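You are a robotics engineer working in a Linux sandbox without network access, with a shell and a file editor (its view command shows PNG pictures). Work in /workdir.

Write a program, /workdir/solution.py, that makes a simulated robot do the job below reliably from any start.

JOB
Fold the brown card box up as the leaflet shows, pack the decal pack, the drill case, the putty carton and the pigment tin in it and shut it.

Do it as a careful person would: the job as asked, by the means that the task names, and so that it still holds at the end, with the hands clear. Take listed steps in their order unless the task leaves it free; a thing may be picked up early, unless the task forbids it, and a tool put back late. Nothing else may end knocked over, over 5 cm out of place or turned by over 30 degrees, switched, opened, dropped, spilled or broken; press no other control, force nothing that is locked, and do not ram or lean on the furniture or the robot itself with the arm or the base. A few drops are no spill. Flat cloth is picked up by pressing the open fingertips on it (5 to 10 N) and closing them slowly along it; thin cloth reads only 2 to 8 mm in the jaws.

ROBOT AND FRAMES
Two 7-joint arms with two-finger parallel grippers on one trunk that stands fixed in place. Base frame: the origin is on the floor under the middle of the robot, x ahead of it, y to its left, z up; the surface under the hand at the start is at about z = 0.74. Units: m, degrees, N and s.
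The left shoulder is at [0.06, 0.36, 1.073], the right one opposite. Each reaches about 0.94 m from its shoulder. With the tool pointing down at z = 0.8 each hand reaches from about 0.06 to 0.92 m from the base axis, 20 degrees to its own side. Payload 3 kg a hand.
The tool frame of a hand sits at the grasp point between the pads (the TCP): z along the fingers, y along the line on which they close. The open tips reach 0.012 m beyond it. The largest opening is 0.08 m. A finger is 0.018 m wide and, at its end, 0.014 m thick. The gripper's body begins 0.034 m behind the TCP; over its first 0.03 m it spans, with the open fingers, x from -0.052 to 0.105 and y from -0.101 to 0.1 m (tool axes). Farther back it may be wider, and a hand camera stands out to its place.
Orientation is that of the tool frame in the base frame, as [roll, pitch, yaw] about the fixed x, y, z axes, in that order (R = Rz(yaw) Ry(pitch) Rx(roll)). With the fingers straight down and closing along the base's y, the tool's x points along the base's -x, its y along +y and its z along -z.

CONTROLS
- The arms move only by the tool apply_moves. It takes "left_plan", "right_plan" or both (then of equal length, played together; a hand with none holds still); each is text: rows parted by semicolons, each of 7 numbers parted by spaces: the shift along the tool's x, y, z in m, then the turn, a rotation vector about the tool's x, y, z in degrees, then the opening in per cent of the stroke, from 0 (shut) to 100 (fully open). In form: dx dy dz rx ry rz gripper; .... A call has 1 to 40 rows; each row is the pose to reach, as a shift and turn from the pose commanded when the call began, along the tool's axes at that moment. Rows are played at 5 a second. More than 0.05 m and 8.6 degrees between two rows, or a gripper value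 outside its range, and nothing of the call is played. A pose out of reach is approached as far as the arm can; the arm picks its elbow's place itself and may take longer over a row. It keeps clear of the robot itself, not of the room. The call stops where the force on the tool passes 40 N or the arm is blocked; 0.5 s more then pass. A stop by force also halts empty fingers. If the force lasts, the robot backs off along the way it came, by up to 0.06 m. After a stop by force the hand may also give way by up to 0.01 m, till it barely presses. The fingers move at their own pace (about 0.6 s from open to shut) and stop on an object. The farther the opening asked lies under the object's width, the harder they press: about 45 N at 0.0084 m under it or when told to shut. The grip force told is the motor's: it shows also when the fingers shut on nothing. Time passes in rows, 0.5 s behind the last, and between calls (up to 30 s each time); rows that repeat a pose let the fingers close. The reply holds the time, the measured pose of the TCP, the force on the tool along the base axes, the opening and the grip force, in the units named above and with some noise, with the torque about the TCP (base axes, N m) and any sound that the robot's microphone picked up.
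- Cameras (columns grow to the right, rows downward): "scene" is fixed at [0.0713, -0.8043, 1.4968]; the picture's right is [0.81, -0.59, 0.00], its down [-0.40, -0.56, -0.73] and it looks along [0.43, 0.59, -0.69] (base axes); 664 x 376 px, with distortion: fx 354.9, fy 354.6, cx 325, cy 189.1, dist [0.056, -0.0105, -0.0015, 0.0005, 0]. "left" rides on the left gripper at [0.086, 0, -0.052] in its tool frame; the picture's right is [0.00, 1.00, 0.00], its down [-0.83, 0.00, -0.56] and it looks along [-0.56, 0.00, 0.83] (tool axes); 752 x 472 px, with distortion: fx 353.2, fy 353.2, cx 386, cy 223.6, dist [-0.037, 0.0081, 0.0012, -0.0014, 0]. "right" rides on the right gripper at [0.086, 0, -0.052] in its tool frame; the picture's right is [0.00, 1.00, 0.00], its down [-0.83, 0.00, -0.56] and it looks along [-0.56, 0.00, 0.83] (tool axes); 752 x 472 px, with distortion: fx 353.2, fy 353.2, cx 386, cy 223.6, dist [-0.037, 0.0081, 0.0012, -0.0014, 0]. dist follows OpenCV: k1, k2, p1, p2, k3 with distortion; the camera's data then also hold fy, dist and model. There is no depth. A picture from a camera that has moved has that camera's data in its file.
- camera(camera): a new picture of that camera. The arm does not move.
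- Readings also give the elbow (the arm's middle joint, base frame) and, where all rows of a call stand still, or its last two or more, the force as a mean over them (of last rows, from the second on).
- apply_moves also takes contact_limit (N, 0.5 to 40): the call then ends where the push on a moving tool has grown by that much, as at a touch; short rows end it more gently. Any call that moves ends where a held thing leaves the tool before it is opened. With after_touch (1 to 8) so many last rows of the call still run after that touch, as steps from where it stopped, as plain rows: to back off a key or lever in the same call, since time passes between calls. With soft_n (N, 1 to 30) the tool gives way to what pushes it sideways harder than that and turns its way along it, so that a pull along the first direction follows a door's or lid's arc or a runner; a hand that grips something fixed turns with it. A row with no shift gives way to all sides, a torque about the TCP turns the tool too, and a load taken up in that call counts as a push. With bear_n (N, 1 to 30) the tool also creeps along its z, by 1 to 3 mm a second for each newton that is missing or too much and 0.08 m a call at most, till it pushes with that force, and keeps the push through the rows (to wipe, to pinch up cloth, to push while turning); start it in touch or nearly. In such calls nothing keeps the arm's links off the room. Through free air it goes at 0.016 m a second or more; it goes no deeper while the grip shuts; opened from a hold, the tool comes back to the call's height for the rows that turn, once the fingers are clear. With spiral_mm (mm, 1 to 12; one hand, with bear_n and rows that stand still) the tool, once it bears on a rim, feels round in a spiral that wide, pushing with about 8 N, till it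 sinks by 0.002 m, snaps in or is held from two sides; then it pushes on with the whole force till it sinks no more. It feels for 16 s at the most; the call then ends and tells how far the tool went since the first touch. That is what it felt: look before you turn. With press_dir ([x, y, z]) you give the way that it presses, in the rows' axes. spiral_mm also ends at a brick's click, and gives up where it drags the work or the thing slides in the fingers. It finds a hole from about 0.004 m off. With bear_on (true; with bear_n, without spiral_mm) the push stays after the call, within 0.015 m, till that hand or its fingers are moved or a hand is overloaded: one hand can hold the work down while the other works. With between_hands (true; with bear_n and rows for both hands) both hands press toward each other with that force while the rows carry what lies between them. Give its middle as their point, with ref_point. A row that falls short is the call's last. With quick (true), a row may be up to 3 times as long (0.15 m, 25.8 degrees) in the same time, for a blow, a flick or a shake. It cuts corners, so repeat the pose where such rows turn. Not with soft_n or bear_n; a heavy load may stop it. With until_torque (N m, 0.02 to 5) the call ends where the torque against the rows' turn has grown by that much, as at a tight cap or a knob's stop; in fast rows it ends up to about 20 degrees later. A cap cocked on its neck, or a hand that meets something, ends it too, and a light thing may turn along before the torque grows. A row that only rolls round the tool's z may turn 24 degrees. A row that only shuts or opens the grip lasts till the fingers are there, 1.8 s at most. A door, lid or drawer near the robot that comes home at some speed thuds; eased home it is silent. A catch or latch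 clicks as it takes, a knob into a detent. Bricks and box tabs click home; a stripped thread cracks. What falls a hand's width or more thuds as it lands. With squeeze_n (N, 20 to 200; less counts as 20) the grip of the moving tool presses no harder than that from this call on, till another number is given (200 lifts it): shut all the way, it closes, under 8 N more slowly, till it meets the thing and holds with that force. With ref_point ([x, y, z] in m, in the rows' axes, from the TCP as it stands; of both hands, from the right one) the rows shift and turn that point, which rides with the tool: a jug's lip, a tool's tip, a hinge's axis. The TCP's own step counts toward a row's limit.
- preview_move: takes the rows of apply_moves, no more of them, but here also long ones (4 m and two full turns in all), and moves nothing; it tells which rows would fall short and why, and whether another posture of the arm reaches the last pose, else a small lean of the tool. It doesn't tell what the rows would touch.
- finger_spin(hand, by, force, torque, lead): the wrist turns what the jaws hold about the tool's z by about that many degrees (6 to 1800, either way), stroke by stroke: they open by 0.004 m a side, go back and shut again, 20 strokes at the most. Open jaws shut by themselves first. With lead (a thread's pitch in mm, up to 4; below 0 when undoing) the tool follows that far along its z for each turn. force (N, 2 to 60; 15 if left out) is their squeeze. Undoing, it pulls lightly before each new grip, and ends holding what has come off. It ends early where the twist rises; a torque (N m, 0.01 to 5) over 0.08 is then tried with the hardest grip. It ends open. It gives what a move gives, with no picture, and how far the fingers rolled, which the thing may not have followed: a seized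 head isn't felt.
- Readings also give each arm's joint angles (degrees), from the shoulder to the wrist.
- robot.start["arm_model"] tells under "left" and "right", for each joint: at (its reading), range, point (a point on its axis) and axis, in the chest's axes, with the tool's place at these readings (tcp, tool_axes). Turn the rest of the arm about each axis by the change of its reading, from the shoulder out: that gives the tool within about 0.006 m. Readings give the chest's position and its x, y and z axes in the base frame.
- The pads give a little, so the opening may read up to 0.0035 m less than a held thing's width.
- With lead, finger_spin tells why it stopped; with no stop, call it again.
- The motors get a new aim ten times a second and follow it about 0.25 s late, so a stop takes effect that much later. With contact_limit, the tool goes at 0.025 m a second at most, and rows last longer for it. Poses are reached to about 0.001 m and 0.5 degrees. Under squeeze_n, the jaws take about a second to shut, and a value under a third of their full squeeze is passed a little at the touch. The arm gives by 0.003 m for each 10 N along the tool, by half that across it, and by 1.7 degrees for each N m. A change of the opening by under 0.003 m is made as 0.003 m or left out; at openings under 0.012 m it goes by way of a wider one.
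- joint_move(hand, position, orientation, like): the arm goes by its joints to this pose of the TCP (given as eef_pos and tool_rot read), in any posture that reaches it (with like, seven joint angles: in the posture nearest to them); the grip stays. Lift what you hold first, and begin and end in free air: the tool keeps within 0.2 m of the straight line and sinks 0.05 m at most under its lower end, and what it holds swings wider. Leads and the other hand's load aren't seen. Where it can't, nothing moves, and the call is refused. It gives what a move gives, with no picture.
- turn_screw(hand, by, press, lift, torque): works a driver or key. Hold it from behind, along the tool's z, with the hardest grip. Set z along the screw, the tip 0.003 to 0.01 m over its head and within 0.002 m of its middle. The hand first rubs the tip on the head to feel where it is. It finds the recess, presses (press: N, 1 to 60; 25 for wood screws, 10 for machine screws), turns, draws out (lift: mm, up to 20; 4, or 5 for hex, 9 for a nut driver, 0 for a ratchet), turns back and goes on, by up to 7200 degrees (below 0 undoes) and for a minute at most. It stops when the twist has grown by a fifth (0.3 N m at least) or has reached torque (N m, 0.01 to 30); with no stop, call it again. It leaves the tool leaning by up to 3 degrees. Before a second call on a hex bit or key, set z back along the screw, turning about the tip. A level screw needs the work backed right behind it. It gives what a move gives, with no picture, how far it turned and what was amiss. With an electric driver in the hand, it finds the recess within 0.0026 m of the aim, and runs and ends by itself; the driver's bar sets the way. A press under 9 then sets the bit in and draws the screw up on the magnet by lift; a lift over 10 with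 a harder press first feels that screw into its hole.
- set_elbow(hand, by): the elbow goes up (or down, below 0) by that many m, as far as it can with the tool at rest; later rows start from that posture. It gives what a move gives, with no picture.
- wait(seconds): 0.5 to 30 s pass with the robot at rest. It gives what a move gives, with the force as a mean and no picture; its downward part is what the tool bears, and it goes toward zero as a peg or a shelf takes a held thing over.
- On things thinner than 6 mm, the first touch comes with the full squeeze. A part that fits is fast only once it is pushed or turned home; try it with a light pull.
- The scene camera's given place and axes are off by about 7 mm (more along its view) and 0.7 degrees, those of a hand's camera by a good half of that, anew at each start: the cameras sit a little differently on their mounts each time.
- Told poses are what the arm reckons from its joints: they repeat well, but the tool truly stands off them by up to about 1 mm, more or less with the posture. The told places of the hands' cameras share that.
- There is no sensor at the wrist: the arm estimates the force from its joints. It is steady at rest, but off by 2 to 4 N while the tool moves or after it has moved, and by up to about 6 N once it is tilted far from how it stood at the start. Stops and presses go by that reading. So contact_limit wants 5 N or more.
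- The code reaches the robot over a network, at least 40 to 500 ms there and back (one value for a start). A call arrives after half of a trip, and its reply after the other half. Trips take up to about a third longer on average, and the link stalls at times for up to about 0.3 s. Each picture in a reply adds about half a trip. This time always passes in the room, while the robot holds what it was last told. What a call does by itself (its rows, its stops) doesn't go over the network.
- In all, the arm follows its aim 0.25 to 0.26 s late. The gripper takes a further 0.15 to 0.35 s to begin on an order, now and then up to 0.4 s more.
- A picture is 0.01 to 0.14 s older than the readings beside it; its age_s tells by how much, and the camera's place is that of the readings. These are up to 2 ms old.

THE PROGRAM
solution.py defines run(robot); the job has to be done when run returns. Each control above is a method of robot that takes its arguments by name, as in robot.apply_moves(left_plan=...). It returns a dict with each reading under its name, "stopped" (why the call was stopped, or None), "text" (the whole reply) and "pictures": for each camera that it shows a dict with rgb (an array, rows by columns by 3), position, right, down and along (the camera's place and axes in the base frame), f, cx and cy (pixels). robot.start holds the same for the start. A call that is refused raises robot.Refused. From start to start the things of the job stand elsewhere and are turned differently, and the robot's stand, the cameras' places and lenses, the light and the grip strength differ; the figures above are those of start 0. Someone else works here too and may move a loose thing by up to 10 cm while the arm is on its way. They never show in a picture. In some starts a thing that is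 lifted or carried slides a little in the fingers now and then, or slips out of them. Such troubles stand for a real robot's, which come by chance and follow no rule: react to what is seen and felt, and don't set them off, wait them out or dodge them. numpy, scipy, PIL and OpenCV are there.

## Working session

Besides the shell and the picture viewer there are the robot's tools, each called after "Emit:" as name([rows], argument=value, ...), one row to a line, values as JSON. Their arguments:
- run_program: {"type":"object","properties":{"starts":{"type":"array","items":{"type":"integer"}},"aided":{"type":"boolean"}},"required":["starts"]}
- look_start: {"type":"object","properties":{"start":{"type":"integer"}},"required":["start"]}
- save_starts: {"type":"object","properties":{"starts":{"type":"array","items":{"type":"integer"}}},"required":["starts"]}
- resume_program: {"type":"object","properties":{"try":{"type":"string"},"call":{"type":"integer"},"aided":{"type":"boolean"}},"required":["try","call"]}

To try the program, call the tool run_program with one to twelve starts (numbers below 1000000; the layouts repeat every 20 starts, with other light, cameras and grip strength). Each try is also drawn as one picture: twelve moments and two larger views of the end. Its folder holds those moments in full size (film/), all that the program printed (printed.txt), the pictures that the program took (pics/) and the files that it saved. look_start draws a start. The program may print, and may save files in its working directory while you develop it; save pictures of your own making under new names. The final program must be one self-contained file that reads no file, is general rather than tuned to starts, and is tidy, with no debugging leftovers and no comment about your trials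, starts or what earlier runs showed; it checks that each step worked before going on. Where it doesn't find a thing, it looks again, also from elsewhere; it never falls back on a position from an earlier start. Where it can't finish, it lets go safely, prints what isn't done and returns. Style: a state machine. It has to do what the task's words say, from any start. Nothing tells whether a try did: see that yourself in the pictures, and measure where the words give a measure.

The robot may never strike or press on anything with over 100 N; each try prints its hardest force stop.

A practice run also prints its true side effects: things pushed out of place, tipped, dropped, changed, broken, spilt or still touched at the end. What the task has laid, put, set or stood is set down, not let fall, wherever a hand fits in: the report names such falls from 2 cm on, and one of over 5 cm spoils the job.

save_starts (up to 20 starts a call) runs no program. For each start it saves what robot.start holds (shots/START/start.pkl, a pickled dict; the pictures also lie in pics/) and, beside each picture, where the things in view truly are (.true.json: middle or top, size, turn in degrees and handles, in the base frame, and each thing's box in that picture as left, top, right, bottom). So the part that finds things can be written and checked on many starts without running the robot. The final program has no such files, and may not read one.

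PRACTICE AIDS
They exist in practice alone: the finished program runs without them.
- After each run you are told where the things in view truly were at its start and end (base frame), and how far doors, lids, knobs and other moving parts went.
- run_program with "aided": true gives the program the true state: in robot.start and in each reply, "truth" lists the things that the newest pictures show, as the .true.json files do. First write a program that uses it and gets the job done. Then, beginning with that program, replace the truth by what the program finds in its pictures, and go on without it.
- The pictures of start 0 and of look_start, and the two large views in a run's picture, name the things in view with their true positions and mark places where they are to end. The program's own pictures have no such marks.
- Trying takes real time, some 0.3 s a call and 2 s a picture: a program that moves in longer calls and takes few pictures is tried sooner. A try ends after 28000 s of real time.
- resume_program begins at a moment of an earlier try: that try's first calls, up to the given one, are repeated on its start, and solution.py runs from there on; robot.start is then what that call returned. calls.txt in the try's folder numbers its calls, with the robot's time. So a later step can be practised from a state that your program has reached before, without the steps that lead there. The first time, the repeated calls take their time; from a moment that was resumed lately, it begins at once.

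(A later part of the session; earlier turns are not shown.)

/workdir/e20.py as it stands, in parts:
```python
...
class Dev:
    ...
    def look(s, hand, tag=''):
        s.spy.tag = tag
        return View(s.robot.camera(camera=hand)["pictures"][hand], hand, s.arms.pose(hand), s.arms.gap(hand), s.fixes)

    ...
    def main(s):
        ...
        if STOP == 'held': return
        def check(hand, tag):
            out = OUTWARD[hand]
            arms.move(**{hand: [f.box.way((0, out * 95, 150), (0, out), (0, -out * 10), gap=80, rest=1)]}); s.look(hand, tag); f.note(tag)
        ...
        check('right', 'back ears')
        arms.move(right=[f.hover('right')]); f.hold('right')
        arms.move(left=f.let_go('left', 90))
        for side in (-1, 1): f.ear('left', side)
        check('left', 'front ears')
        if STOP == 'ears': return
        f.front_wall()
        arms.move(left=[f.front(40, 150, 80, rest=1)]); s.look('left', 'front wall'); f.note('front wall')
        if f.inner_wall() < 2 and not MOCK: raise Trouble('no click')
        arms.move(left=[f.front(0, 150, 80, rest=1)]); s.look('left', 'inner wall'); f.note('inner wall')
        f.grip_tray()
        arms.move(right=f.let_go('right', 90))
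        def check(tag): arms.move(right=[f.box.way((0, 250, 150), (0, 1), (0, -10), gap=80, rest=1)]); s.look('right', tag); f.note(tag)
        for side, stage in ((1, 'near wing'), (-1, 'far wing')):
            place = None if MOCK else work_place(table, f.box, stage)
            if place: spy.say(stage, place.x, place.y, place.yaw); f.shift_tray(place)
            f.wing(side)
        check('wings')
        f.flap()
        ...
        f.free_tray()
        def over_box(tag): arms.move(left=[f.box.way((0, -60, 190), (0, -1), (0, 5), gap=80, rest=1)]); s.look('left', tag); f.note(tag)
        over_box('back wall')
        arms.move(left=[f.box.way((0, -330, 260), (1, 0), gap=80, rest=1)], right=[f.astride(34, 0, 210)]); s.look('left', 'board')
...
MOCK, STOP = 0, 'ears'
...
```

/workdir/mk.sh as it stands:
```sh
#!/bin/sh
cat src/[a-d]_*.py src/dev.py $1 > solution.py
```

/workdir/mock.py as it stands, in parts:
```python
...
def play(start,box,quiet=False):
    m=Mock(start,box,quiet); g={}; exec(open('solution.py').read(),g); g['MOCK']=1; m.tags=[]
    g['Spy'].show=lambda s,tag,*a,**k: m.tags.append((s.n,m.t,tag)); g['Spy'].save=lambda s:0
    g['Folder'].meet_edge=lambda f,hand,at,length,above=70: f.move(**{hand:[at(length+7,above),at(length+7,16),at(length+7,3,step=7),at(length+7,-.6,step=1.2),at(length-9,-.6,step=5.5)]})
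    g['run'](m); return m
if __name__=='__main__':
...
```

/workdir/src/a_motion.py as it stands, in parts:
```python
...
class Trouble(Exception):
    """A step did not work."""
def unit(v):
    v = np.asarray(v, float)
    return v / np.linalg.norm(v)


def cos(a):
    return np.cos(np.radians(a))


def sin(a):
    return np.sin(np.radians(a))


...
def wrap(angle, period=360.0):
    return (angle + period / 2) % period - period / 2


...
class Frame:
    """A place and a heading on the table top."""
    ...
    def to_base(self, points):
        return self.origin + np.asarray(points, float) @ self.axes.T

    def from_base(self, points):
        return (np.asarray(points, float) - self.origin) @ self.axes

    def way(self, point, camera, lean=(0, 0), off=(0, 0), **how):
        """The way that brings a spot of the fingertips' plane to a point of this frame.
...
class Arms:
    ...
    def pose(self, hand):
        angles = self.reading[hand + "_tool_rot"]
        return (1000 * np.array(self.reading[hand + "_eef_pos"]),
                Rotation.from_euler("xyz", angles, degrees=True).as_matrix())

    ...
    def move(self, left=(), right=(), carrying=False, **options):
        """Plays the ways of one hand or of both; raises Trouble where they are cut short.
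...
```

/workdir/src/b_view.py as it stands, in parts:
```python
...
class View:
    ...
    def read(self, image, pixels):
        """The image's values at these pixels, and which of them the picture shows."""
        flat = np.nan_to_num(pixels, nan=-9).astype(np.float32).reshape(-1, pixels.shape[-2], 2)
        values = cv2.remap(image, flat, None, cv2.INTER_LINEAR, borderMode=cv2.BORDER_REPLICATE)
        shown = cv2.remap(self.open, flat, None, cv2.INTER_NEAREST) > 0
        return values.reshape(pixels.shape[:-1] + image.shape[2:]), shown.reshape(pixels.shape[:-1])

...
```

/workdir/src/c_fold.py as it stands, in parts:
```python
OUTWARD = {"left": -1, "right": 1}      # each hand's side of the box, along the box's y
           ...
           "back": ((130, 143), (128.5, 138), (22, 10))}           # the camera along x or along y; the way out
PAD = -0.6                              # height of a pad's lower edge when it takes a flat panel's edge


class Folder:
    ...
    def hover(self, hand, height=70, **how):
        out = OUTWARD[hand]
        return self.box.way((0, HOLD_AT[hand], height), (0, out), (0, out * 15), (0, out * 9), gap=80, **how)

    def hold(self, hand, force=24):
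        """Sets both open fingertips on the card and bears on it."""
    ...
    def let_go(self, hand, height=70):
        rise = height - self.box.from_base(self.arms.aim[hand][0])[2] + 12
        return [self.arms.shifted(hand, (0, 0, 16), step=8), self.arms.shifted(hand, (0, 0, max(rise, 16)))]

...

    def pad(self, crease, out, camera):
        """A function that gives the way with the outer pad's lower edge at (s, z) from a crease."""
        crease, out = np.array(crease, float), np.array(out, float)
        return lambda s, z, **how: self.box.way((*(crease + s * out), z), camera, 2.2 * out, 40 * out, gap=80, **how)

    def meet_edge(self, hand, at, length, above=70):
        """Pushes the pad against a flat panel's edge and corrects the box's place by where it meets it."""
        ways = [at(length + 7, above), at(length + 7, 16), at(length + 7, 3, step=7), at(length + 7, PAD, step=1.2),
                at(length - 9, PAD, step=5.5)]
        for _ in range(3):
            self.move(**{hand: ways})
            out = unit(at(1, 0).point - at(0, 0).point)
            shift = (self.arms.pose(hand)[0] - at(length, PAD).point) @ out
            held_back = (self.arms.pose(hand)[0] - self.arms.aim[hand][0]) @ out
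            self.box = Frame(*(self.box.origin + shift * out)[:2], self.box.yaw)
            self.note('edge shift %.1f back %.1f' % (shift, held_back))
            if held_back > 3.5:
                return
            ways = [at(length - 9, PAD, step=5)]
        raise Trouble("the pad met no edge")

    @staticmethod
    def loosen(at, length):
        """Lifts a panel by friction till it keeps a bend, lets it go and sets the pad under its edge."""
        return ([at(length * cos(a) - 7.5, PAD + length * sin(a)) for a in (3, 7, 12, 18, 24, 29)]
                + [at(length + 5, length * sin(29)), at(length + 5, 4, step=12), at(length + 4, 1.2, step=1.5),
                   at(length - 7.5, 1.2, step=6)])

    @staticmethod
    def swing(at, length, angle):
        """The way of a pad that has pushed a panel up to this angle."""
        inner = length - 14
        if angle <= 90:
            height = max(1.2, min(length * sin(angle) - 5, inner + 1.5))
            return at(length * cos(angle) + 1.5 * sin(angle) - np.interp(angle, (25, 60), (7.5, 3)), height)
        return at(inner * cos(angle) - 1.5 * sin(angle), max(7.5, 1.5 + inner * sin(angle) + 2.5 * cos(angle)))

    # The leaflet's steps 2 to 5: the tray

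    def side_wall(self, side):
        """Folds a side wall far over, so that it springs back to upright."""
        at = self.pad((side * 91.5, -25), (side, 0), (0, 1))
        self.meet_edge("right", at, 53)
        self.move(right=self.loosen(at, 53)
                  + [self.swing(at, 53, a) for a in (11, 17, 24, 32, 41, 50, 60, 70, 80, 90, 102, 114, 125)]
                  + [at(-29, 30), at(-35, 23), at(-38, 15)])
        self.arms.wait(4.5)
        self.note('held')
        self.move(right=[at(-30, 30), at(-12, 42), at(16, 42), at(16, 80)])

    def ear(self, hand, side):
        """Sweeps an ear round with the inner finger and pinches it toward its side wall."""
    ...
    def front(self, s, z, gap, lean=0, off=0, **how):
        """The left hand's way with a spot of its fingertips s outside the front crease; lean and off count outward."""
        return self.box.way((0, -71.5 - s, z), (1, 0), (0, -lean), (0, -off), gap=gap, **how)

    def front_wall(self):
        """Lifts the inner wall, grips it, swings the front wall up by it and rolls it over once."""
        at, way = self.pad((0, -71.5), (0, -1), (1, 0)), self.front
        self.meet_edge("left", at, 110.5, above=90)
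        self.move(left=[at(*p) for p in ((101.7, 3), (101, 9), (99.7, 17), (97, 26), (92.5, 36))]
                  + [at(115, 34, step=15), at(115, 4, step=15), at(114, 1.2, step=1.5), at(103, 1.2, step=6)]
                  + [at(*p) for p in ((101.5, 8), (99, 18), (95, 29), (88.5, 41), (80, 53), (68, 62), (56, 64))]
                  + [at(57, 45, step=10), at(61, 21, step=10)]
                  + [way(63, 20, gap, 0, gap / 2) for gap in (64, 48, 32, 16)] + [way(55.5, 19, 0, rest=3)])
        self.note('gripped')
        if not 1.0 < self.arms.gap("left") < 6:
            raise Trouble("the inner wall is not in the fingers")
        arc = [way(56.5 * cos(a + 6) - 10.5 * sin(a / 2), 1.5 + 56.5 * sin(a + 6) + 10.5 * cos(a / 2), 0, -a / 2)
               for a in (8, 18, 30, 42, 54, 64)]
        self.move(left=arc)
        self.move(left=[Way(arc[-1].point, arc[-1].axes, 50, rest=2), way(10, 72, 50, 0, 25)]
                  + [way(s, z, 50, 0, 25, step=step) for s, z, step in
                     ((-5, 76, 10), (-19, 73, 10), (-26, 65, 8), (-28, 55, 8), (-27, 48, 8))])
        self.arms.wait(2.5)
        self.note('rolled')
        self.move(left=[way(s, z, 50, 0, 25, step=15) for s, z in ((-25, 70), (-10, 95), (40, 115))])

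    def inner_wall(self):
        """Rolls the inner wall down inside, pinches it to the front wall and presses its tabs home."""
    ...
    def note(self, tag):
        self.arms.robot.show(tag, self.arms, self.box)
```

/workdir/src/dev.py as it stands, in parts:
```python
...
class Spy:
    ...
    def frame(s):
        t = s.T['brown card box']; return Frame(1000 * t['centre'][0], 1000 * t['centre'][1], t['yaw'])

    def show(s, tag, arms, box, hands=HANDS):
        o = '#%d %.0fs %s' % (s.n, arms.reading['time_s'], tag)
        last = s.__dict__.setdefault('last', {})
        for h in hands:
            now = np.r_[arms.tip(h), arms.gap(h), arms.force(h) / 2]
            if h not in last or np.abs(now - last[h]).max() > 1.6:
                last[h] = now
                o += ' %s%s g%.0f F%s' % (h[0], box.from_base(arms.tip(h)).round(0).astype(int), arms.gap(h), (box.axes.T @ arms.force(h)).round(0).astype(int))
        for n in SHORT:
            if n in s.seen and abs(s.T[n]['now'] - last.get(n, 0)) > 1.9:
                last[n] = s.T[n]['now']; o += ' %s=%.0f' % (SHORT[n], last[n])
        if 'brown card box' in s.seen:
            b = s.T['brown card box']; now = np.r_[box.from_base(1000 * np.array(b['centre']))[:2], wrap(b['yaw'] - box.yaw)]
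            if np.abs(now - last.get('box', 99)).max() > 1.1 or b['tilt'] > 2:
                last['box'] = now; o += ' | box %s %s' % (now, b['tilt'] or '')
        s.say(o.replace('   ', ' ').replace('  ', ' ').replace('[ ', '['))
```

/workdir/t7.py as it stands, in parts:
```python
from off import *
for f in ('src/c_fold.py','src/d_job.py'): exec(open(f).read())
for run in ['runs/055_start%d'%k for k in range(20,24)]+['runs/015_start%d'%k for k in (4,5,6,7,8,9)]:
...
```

```bash
cd /workdir && python3 - <<'E'
s=open('src/c_fold.py').read()
a=s.index('    def pad(self, crease'); b=s.index('    @staticmethod\n    def swing')
s=s[:a]+'''    def pad(self, crease, out, camera):
        """A function that gives the way with the outer pad's lower edge at (s, z) from a crease."""
        crease, out = np.array(crease, float), np.array(out, float)

        def at(s, z, lean=2.2, gap=80, **how):
            return self.box.way((*(crease + s * out), z), camera, lean * out, gap / 2 * out, gap=gap, **how)
        return at

    def meet_edge(self, hand, at, length):
        """Feels for the table beside a flat panel, then for the panel's edge, and corrects the box's place by it.

        Gives the height at which the pad is just clear of the table.
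        """
        def pad_off(s, z):
            (point, axes), way = self.arms.pose(hand), at(s, z)
            edge = np.array([0, 40 * np.sign(out @ axes[:, 1]), 12])
            return point + axes @ edge - way.point - way.axes @ edge

        out, s = unit(at(1, 0).point - at(0, 0).point), length - 3.5
        self.move(**{hand: [at(length + 8, 85), at(length + 8, 16), at(length + 8, 3, step=7), at(length + 8, -1, step=1.4)]})
        clear = pad_off(length + 8, 0)[2] + 0.2
        self.note('table %.1f' % clear)
        if clear > 2.6:
            raise Trouble("the pad came down on the card")
        self.move(**{hand: [at(length + 8, clear), at(s, clear, step=2.4)]})
        while pad_off(s, clear) @ out < 1.6:
            s -= 3
            if s < length - 13:
                raise Trouble("the pad met no edge")
            self.move(**{hand: [at(s, clear, step=2.4)]})
        self.note('edge shift %.1f back %.1f' % (pad_off(length, clear) @ out, pad_off(s, clear) @ out))
        self.box = Frame(*(self.box.origin + (pad_off(length - 0.5, clear) @ out) * out)[:2], self.box.yaw)
        return clear

    def raise_edge(self, hand, at, length):
        """Holds the card down with the inner finger and lifts the panel by its edge, till it keeps a bend."""
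        low = self.meet_edge(hand, at, length) - 4.4
        ways = [at(length - 3.5, low, 0.5, step=1.5), at(length - 4.5, low, 0.5, 76.5, rest=2)]
        for angle, gap in ((2, 76.5), (5, 73), (8, 73), (12, 69.5), (16, 69.5), (20, 66), (25, 66), (30, 66), (35, 66)):
            height = length * sin(angle)
            lean = 0.5 - np.degrees(np.arcsin(height / (gap + 14)))
            ways.append(at(length * cos(angle) - 4.5, low + height + angle / 20, lean, gap))
        self.move(**{hand: ways})
        self.note('raised')
        self.move(**{hand: [at(length * cos(35) - 3, height + 3, lean + 6, 66), at(length - 2, height + 3, lean + 14, 66),
                            at(length + 6, height - 4, 2.2), at(length + 6, 4, step=14)]})
        self.note('loose')

'''+s[b:]
s=s.replace("height = max(1.2, min(length * sin(angle) - 5, inner + 1.5))","height = max(4, min(length * sin(angle) - 7, inner + 1.5))")
s=s.replace("np.interp(angle, (25, 60), (7.5, 3))","np.interp(angle, (15, 25, 60), (4, 5.5, 3))")
s=s.replace('''        self.meet_edge("right", at, 53)
        self.move(right=self.loosen(at, 53)
                  + [self.swing(at, 53, a) for a in (11, 17, 24, 32, 41, 50, 60, 70, 80, 90, 102, 114, 125)]
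''','''        self.raise_edge("right", at, 53)
        self.move(right=[at(52, 4)] + [self.swing(at, 53, a) for a in (15, 23, 32, 41, 50, 60, 70, 80, 90, 102, 114, 125)]
''')
s=s.replace('''        self.meet_edge("left", at, 110.5, above=90)
        self.move(left=[at(*p) for p in ((101.7, 3), (101, 9), (99.7, 17), (97, 26), (92.5, 36))]
                  + [at(115, 34, step=15), at(115, 4, step=15), at(114, 1.2, step=1.5), at(103, 1.2, step=6)]
                  + [at(*p) for p in ((101.5, 8), (99, 18), (95, 29), (88.5, 41), (80, 53), (68, 62), (56, 64))]
''','''        self.raise_edge("left", self.pad((0, -128), (0, -1), (1, 0)), 54)
        self.move(left=[at(*p) for p in ((109, 4), (104, 5), (102, 10), (99.5, 18), (95, 29), (88.5, 41), (80, 53), (68, 62), (56, 64))]
''')
s=s.replace("PAD = -0.6                              # height of a pad's lower edge when it takes a flat panel's edge\n","")
open('src/c_fold.py','w').write(s)

s=open('src/dev.py').read()
s=s.replace('''        t = s.T['brown card box']; return Frame(1000 * t['centre'][0], 1000 * t['centre'][1], t['yaw'])
''','''        t = s.T['brown card box']; f = Frame(1000 * t['centre'][0], 1000 * t['centre'][1], t['yaw'])
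        P = np.array([f.from_base(1000 * np.array(s.T[n]['centre'])) for n in ('brown card box', 'lid', 'lid flap', 'back wall', 'front wall', 'wall top', 'inner wall') if n in s.seen] or [(0, 0, 0)])
        if np.ptp(P[:, 1]) < 90: return f
        k, c = np.polyfit(P[:, 1], P[:, 0], 1)
        return Frame(*f.to_base((c, 0, 0))[:2], f.yaw - np.clip(np.degrees(k), -.5, .5))
''')
s=s.replace("b = s.T['brown card box']; now = np.r_[box.from_base(1000 * np.array(b['centre']))[:2], wrap(b['yaw'] - box.yaw)]","b = s.T['brown card box']; t = s.frame(); now = np.r_[box.from_base(t.origin)[:2], wrap(t.yaw - box.yaw)]")
open('src/dev.py','w').write(s)

s=open('e20.py').read()
a=s.index("        def check(hand, tag):"); b=s.index("        if f.inner_wall() < 2")
s=s[:a]+'''        def peek(hand, tag):
            s.look(hand, tag); f.note(tag)
            if 'brown card box' in spy.seen: f.box = spy.frame()
        def check(hand, tag):
            out = OUTWARD[hand]
            arms.move(**{hand: [f.box.way((0, out * 95, 150), (0, out), (0, -out * 10), gap=80, rest=1)]}); peek(hand, tag)
        for side in (1, -1): f.side_wall(side); peek('left', 'side')
        check('right', 'sides')
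        if not MOCK and min(spy.T[n]['now'] for n in ('left side', 'right side')) < 70: raise Trouble('sides')
        for side in (-1, 1): f.ear('right', side); peek('left', 'ear')
        arms.move(right=[f.hover('right')]); f.hold('right')
        arms.move(left=f.let_go('left', 90)); peek('right', 'back ears')
        for side in (-1, 1): f.ear('left', side); peek('right', 'ear')
        check('left', 'front ears')
        if STOP == 'ears': return
        f.front_wall(); peek('right', 'front wall')
'''+s[b:]
s=s.replace("""        arms.move(left=[f.front(0, 150, 80, rest=1)]); s.look('left', 'inner wall'); f.note('inner wall')
""","""        peek('right', 'inner wall')
""").replace("s.look('left', tag); f.note(tag)\n        over_box","peek('left', tag)\n        over_box").replace("'ears'\n\n\ndef run","''\n\n\ndef run")
open('e20.py','w').write(s)
s=open('mock.py').read()
a=s.index("    g['Folder'].meet_edge="); b=s.index("    g['run'](m)")
s=s[:a]+"    g['Folder'].meet_edge=lambda f,hand,at,length: f.move(**{hand:[at(length+7,85),at(length+7,16),at(length+7,3,step=7),at(length+7,-.6,step=1.2),at(length-3,.6,step=2.4)]}) or .6\n"+s[b:]
open('mock.py','w').write(s)
E
grep -n "^MOCK" e20.py; ./mk.sh e20.py; python3 mock.py 13 520 -170 182 | cut -c1-900
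```

```text
112:MOCK, STOP = 0, ''
  MOCK call 18 rows 17 ik 0 hand 51 link 30 limit 33 
  MOCK call 19 rows 16 ik 0 hand 54 link 28 limit 30 
  MOCK call 20 rows 6 ik 0 hand 54 link 31 limit 40 
  MOCK call 21 rows 16 ik 0 hand 25 link 31 limit 46 
  MOCK call 54 rows 6 ik 0 hand 62 link -12 limit 45 
  MOCK call 55 rows 16 ik 0 hand 43 link -12 limit 45 
  MOCK call 57 rows 8 ik 0 hand 49 link -2 limit 54 
  MOCK call 59 rows 23 ik 0 hand 72 link 33 limit 53 
  MOCK call 66 rows 10 ik 0 hand 81 link 34 limit 53 
  MOCK call 68 rows 6 ik 0 hand 85 link 34 limit 57 
  MOCK call 70 rows 12 ik 0 hand 103 link 61 limit 1 [('l', array([ 44.,  40.,  -0., 107.,  12.,  28.,  36.])), ('r', array([  84.,   58.,  -65.,  152.,  121.,   45., -173.]))]
#3 3s survey; #6 7s slid; #6 7s close; #10 15s held; #12 23s raised; #13 25s loose; #15 34s held; #17 36s side; #19 44s raised; #20 46s loose; #22 55s held; #24 56s side; #26 59s sides; #28 71s pinched; #30 73s ear; #32 85s pinched; #34 87s ear; #39 95s back ears; #41 107s pinched; #43 109s ear; #45 121s pinched; #47 123s ear; #49 125s front ears; #51 134s raised; #52 136s loose; #53 142s gripped; #56 150s rolled; #58 153s front wall; #59 158s down; #60 161s shut; #61 163s more; #62 165s more; #63 166s more; #64 167s more; #67 171s inner wall; #68 173s tray; #73 188s held; #78 204s held; #81 208s wings; #84 218s held; #87 224s flap; #93 240s held; #97 248s back wall; #102 258s grip decal pack; #103 263s set; #108 271s grip drill case; #109 276s set; #114 283s grip pigment tin; #115 288s set; #120 296s grip putty carton; #121 301s set; #125 307s packed; #126 311s steady; #127 314s 132; #1
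```

```bash
cd /workdir && ls && wc -l src/*.py e20.py && cat mk.sh && cat src/a_motion.py
```

```text
cloud.pkl
e1.py
e10.py
e11.py
e12.py
e13.py
e14.py
e15.py
e16.py
e17.py
e2.py
e20.py
e21.py
e22.py
e3.py
e4.py
e5.py
e6.py
e7.py
e8.py
e9.py
g1.py
g2.py
kin.py
layouts.pkl
lib.py
map.py
mk.sh
mock.py
off.py
old_c_fold.py
pair.py
pics
runs
sheet.py
shots
solution.py
src
start0
t1.py
t2.py
t3.py
t4.py
t5.py
t6.py
t7.py
v
vis.py
  164 src/a_motion.py
  191 src/b_view.py
  317 src/c_fold.py
   93 src/d_job.py
   68 src/dev.py
  119 e20.py
  952 total
#!/bin/sh
cat src/[a-d]_*.py src/dev.py $1 > solution.py
import re
from itertools import product

import cv2
import numpy as np
from scipy.ndimage import distance_transform_edt, gaussian_filter1d, map_coordinates
from scipy.spatial.transform import Rotation
from scipy.stats import theilslopes

HANDS = ("left", "right")
TABLE = 740.0                   # all lengths are in mm, all angles in degrees


class Trouble(Exception):
    """A step did not work."""


def unit(v):
    v = np.asarray(v, float)
    return v / np.linalg.norm(v)


def cos(a):
    return np.cos(np.radians(a))


def sin(a):
    return np.sin(np.radians(a))


def turn(vector):
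    """The rotation matrix of a rotation vector."""
    return Rotation.from_rotvec(np.asarray(vector, float), degrees=True).as_matrix()


def turn_of(matrix):
    return Rotation.from_matrix(matrix).as_rotvec(degrees=True)


def wrap(angle, period=360.0):
    return (angle + period / 2) % period - period / 2


class Way:
    """A pose of the TCP to pass, with the opening, the length of the rows to it and a pause."""

    def __init__(self, point, axes, gap=None, step=45.0, rest=0):
        self.point, self.axes, self.gap, self.step, self.rest = point, axes, gap, step, rest


class Frame:
    """A place and a heading on the table top."""

    def __init__(self, x, y, yaw):
        self.x, self.y, self.yaw = x, y, yaw
        self.origin = np.array([x, y, TABLE])
        self.axes = turn((0, 0, yaw))

    def to_base(self, points):
        return self.origin + np.asarray(points, float) @ self.axes.T

    def from_base(self, points):
        return (np.asarray(points, float) - self.origin) @ self.axes

    def way(self, point, camera, lean=(0, 0), off=(0, 0), **how):
        """The way that brings a spot of the fingertips' plane to a point of this frame.

        camera: the side that the hand's camera is on; lean: how far the hand leans toward x and y;
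        off: the spot, from the middle between the tips.
        """
        x = unit((camera[0], camera[1], 0))
        z = np.array([0, 0, -1.0])
        tilt = turn((-lean[1], lean[0], 0))
        tcp = np.asarray(point, float) + tilt @ (-off[0], -off[1], 12)
        return Way(self.to_base(tcp), self.axes @ tilt @ np.stack([x, np.cross(z, x), z], 1), **how)


class Arms:
    """Turns ways into rows and keeps track of the poses commanded."""

    def __init__(self, robot):
        self.robot = robot
        self.reading = robot.start
        self.aim = {hand: self.pose(hand) for hand in HANDS}
        self.asked = {hand: min(80.0, self.gap(hand)) for hand in HANDS}
        self.heard = ""

    def pose(self, hand):
        angles = self.reading[hand + "_tool_rot"]
        return (1000 * np.array(self.reading[hand + "_eef_pos"]),
                Rotation.from_euler("xyz", angles, degrees=True).as_matrix())

    def tip(self, hand):
        point, axes = self.pose(hand)
        return point + 12 * axes[:, 2]

    def gap(self, hand):
        return 1000 * self.reading[hand + "_finger_gap"]

    def force(self, hand):
        return np.array(self.reading[hand + "_ft_force"])

    def rows(self, hand, ways):
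        point, axes = self.aim[hand]
        gap, rows = self.asked[hand], []
        for way in ways:
            gap = gap if way.gap is None else way.gap
            swing = turn_of(axes.T @ way.axes)
            n = max(1, int(np.ceil(max(np.linalg.norm(way.point - point) / way.step,
                                       np.linalg.norm(swing) / 8.3) - 1e-6)))
            rows += [(point + (way.point - point) * k / n, axes @ turn(swing * k / n), gap)
                     for k in range(1, n + 1)]
            rows += rows[-1:] * way.rest
            point, axes = way.point, way.axes
        return rows

    def plan(self, hand, rows):
        point, axes = self.aim[hand]
        return ";".join("%.5f %.5f %.5f %.3f %.3f %.3f %.1f"
                        % (*(axes.T @ (p - point) / 1000), *turn_of(axes.T @ r), gap / 0.8)
                        for p, r, gap in rows)

    def move(self, left=(), right=(), carrying=False, **options):
        """Plays the ways of one hand or of both; raises Trouble where they are cut short.

        Card that slides out from between the fingers also ends a call; the rest is then played.
        """
        rows = {hand: self.rows(hand, ways) for hand, ways in zip(HANDS, (left, right)) if ways}
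        self.heard = ""
        while any(rows.values()):
            count = min(40, max(map(len, rows.values())))
            part = {hand: (rows[hand] + (rows[hand][-1:] or [self.at(hand)]) * count)[:count] for hand in rows}
            self.reading = self.robot.apply_moves(
                **{hand + "_plan": self.plan(hand, part[hand]) for hand in part}, **options)
            self.heard += self.reading["text"]
            stop = self.reading["stopped"] or ("out of reach" in self.reading["text"] and "out of reach")
            if stop:
                row = re.search(r"row (\d+).*left the tool", stop)
                done = min(count, int(row.group(1))) if row else count
                rest = {hand: self.at(hand) for hand in HANDS} | {hand: part[hand][done - 1] for hand in part}
                self.asked = {hand: rest[hand][2] for hand in HANDS}
                self.settle(*HANDS)
                if carrying or not row:
                    raise Trouble("a move ended early (%s)" % stop.split(";")[0])
                rows = {hand: self.rows(hand, [Way(*rest[hand], step=4)]) + rows.get(hand, [])[done:] for hand in HANDS}
                continue
            for hand in part:
                self.aim[hand], self.asked[hand] = part[hand][-1][:2], part[hand][-1][2]
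                rows[hand] = rows[hand][count:]

    def at(self, hand):
        return (*self.aim[hand], self.asked[hand])

    def settle(self, *hands):
        """Takes the measured poses of free hands as the commanded ones."""
        for hand in hands:
            self.aim[hand] = self.pose(hand)

    def shifted(self, hand, by, **how):
        point, axes = self.aim[hand]
        return Way(point + np.asarray(by, float), axes, **how)

    def wait(self, seconds):
        self.reading = self.robot.wait(seconds=seconds)
```

```bash
cd /workdir && cat src/b_view.py
```

```text
MOUNT_ERROR = np.array([3, 3, 5, 0.35, 0.35, 0.35])


class View:
    """A picture with the camera that took it. fix is the mount's error: a shift and a turn in the camera's axes."""

    def __init__(self, picture, hand, pose, gap, fixes):
        self.picture, self.hand, self.fixes = picture, hand, fixes
        self.rgb = picture["rgb"].astype(np.float32)
        self.shade = np.log(self.rgb.mean(2) + 6)
        self.told = 1000 * np.array(picture["position"]), np.stack([picture[k] for k in ("right", "down", "along")], 1)
        self.open = np.ones(self.shade.shape, np.uint8)
        for side in (-1, 1):
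            for near, far in ((((-10, 10), (-2, 16), (13, -10)), ()), (((-11, 11), (3, 26), (-10,)), ((-12, 12), (3, 32), (-34,)))):
                corners = [(x, side * (gap / 2 + y), z) for part in (near, far) if part for x, y, z in product(*part)]
                outline = self.pixels(pose[0] + np.array(corners) @ pose[1].T, np.zeros(6))
                cv2.fillConvexPoly(self.open, cv2.convexHull(np.int32(outline[np.isfinite(outline[:, 0])])), 0)
        self.open = cv2.erode(self.open, np.ones((25, 25), np.uint8), borderValue=1)

    @property
    def eye(self):
        return self.told[0] + self.told[1] @ self.fixes[self.hand][:3]

    def pixels(self, points, fix=None):
        fix = self.fixes[self.hand] if fix is None else fix
        p = ((points - self.told[0]) @ self.told[1] - fix[:3]) @ turn(fix[3:])
        depth = np.where(p[..., 2] > 1, p[..., 2], np.nan)
        a, b = p[..., 0] / depth, p[..., 1] / depth
        k1, k2, p1, p2, k3 = self.picture.get("dist", np.zeros(5))
        r = np.where(a * a + b * b < 3, a * a + b * b, np.nan)
        scale = 1 + r * (k1 + r * (k2 + r * k3))
        return np.stack([self.picture["cx"] + self.picture["f"] * (a * scale + 2 * p1 * a * b + p2 * (r + 2 * a * a)),
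                         self.picture["cy"] + self.picture.get("fy", self.picture["f"])
                         * (b * scale + 2 * p2 * a * b + p1 * (r + 2 * b * b))], -1)

    def read(self, image, pixels):
        """The image's values at these pixels, and which of them the picture shows."""
        flat = np.nan_to_num(pixels, nan=-9).astype(np.float32).reshape(-1, pixels.shape[-2], 2)
        values = cv2.remap(image, flat, None, cv2.INTER_LINEAR, borderMode=cv2.BORDER_REPLICATE)
        shown = cv2.remap(self.open, flat, None, cv2.INTER_NEAREST) > 0
        return values.reshape(pixels.shape[:-1] + image.shape[2:]), shown.reshape(pixels.shape[:-1])

    def plan(self, image, grid, height):
        """The image laid on a level plane, at the (x, y) of a grid."""
        return self.read(image, self.pixels(np.dstack([grid, np.full(grid.shape[:2], TABLE + height)])))

    def warmth(self):
        """How far each pixel's colour lies toward that of wood and card; grey is near zero."""
        red, _, blue = cv2.split(cv2.GaussianBlur(self.rgb, (0, 0), 1.2))
        return np.log((red + 4) / (blue + 4))


def grid_of(xs, ys):
    return np.dstack(np.meshgrid(xs, ys, indexing="ij")).astype(float)


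# The creases that show on the flat blank: the axis that each runs along, its place on the other one, its two ends.
CREASES = [(0, -71.5, -28, 28), (0, 71.5, -84, 84), (0, 125, -80, 80), (0, 257, -78, 78), (0, -124.8, -80, 80)] + [
    crease for side in (-1, 1) for crease in ((1, side * 91.5, -62, 62), (1, side * 87, 142, 246),
                                              (0, -68.3, side * 119 - 19, side * 119 + 19),
                                              (0, 68.3, side * 119 - 19, side * 119 + 19))]


def find_blank(views, around=(520, -170), reach=(440, 520), cell=2.5):
    """Searches the table for the blank's pattern of creases. Gives its frame and how well the pattern showed."""
    grid = grid_of(*(c + np.arange(-r, r + 1, cell) for c, r in zip(around, reach)))
    bends, weight = np.zeros((3,) + grid.shape[:2], np.float32), np.zeros(grid.shape[:2], np.float32)
    for view in views:
        shade, shown = view.plan(view.shade, grid, 3)
        shown = cv2.erode(np.uint8(shown & (view.plan(view.warmth(), grid, 3)[0] > 0.22)), np.ones((5, 5), np.uint8))
        shade = cv2.GaussianBlur(shade, (0, 0), 3.0 / cell)
        for bend, (rows, columns) in zip(bends, ((2, 0), (1, 1), (0, 2))):
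            bend += shown * cv2.Sobel(shade, cv2.CV_32F, columns, rows) / 4
        weight += shown
    bends /= np.maximum(weight, 1)
    best = (0, None)
    for yaw in np.arange(0, 180, 1.5):
        c, s = cos(yaw), sin(yaw)
        across = (s * s * bends[0] - 2 * s * c * bends[1] + c * c * bends[2],
                  c * c * bends[0] + 2 * s * c * bends[1] + s * s * bends[2])
        pieces = [np.clip(sum(moved(bend, np.array(way) * k) for k in range(-3, 4)) / 7 / 0.008, -1, 1)
                  for bend, way in zip(across, ((c, s), (-s, c)))]
        for flip in (1, -1):
            score = np.zeros_like(weight)
            for axis, place, first, last in CREASES:
                for along in np.arange(first + 9, last - 8, 18):
                    x, y = (along, place) if axis == 0 else (place, along)
                    add_moved(score, pieces[axis], flip * np.array([c * x - s * y, s * x + c * y]) / cell)
            spot = np.unravel_index(score.argmax(), score.shape)
            if score[spot] > best[0]:
                best = score[spot], Frame(*grid[spot], yaw + (0 if flip > 0 else 180))
    return best[1], best[0] / sum(len(np.arange(first + 9, last - 8, 18)) for _, _, first, last in CREASES)


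def moved(image, by):
    return cv2.warpAffine(image, np.float32([[1, 0, -by[1]], [0, 1, -by[0]]]), image.shape[::-1])


def add_moved(total, image, by):
    (i, j), (n, m) = np.int32(np.round(by)), image.shape
    total[max(0, -i):n - max(0, i), max(0, -j):m - max(0, j)] += image[max(0, i):n - max(0, -i), max(0, j):m - max(0, -j)]


def crease_marks(view, box, reach, creases=CREASES):
    """Finds the dark middle of each short piece of crease. Gives its places in the box, pixels and weighted normals."""
    middles, alongs = [], []
    for axis, place, first, last in creases:
        for along in np.linspace(first + 9, last - 9, max(1, int((last - first) / 18))):
            middles.append((along, place, 3) if axis == 0 else (place, along, 3))
            alongs.append((1 - axis, axis, 0))
    middles, alongs = np.array(middles, float), np.array(alongs, float)
    normals = alongs[:, [1, 0, 2]]
    offsets = np.arange(-reach - 10, reach + 10.1, 0.5)
    spots = (middles[:, None, None] + alongs[:, None, None] * np.linspace(-8, 8, 13)[:, None, None]
             + normals[:, None, None] * offsets[:, None])
    shade, shown = view.read(view.shade, view.pixels(box.to_base(spots)))
    darkness = gaussian_filter1d(shade.mean(1), 6, order=2)[:, 20:-20] * 36
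    peak = np.clip(darkness.argmax(1), 1, darkness.shape[1] - 2)
    before, top, after = (darkness[np.arange(len(peak)), peak + k] for k in (-1, 0, 1))
    good = shown.all((1, 2)) & (top > 0.007) & (top < 0.06) & (top > before) & (top > after)
    off = offsets[20 + peak] + 0.25 * (after - before) / np.maximum(2 * top - before - after, 1e-9)
    return marks(view, box, middles[good], alongs[good], normals[good], off[good])


def marks(view, box, middles, alongs, normals, offsets):
    """Edges seen offsets beside their middles, as (middles, pixels, normals in the picture in mm per pixel)."""
    seen = middles + normals * offsets[:, None]
    pixels = view.pixels(box.to_base(seen))
    run = view.pixels(box.to_base(seen + alongs)) - pixels
    run /= np.linalg.norm(run, axis=1, keepdims=True)
    size = np.linalg.norm(box.to_base(seen) - view.eye, axis=1, keepdims=True) / view.picture["f"]
    return middles, pixels, run[:, ::-1] * (1, -1) * size


def fit(groups, mounts=()):
    """The frames that best suit the marks; a group is a frame and [(view, marks)] taken while the box lay still.

    The errors of the cameras' mounts that are named are fitted along. Gives the frames and the last group's misses.
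    """
    fixes, count = groups[0][1][0][0].fixes, 3 * len(groups)

    def misses(values):
        trial = fixes | dict(zip(mounts, values[count:].reshape(-1, 6)))
        return [np.concatenate([((view.pixels(Frame(*pose).to_base(places), trial[view.hand]) - pixels) * normals).sum(1)
                                for view, (places, pixels, normals) in found])
                for pose, (_, found) in zip(values[:count].reshape(-1, 3), groups)]

    values = np.concatenate([(box.x, box.y, box.yaw) for box, _ in groups] + [fixes[hand] for hand in mounts])
    trust = np.r_[np.zeros(count), np.tile(MOUNT_ERROR, len(mounts)) ** -2.0]
    for tolerance in (8, 4, 2, 1, 1, 1):
        miss = np.nan_to_num(np.concatenate(misses(values)))
        slopes = np.nan_to_num(np.stack([(np.concatenate(misses(values + step)) - miss) / 0.01
                                         for step in 0.01 * np.eye(len(values))], 1))
        weighted = slopes.T / (1 + (miss / tolerance) ** 2)
        values = values - np.linalg.solve(weighted @ slopes + np.diag(trust + 1e-3), weighted @ miss + trust * values)
    fixes.update(zip(mounts, values[count:].reshape(-1, 6)))
    return [Frame(*pose) for pose in values[:count].reshape(-1, 3)], np.abs(misses(values)[-1])


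class Table:
    """What is known of the table top: its near edge and how far each spot is from anything that stands on it."""

    CORNER, CELL = np.array([120.0, -900.0]), 5.0

    def __init__(self, views, box):
        grid = grid_of(np.arange(self.CORNER[0], 1100, self.CELL), np.arange(self.CORNER[1], 600, self.CELL))
        card = box.to_base([(x, y, 3) for x in range(-80, 81, 20) for y in range(-160, 241, 20)])[None]
        bare, known = np.zeros(grid.shape[:2], bool), np.zeros(grid.shape[:2], bool)
        samples = [view.read(view.warmth(), view.pixels(card)) for view in views]
        for view in views:
            level = np.percentile(np.concatenate([values[shown] for other, (values, shown) in zip(views, samples)
                                                  if other.hand == view.hand] + [[0.5]]), 25)
            warm, shown = view.plan(view.warmth(), grid, 0)
            bare |= cv2.morphologyEx(np.uint8(shown & (warm > level - 0.11)), cv2.MORPH_OPEN, np.ones((5, 5))) > 0
            known |= shown
        columns = np.flatnonzero((np.abs(grid[0, :, 1] - box.y) < 420) & bare.any(0))
        self.slope, self.edge = theilslopes(grid[bare[:, columns].argmax(0), columns, 0], grid[0, columns, 1],
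                                            method="joint")[:2]
        taken = known & ~bare & (self.inside(grid) > 25)
        taken = cv2.morphologyEx(np.uint8(taken), cv2.MORPH_OPEN, np.ones((3, 3)))
        taken = cv2.morphologyEx(taken, cv2.MORPH_CLOSE, cv2.getStructuringElement(cv2.MORPH_ELLIPSE, (17, 17)))
        self.room = self.CELL * (distance_transform_edt(1 - taken) - distance_transform_edt(taken))

    def inside(self, points):
        """How far points lie behind the near edge."""
        return points[..., 0] - self.edge - self.slope * points[..., 1]

    def clearance(self, points):
        cells = np.moveaxis((points[..., :2] - self.CORNER) / self.CELL, -1, 0)
        return map_coordinates(self.room, cells, order=1, mode="nearest")
```

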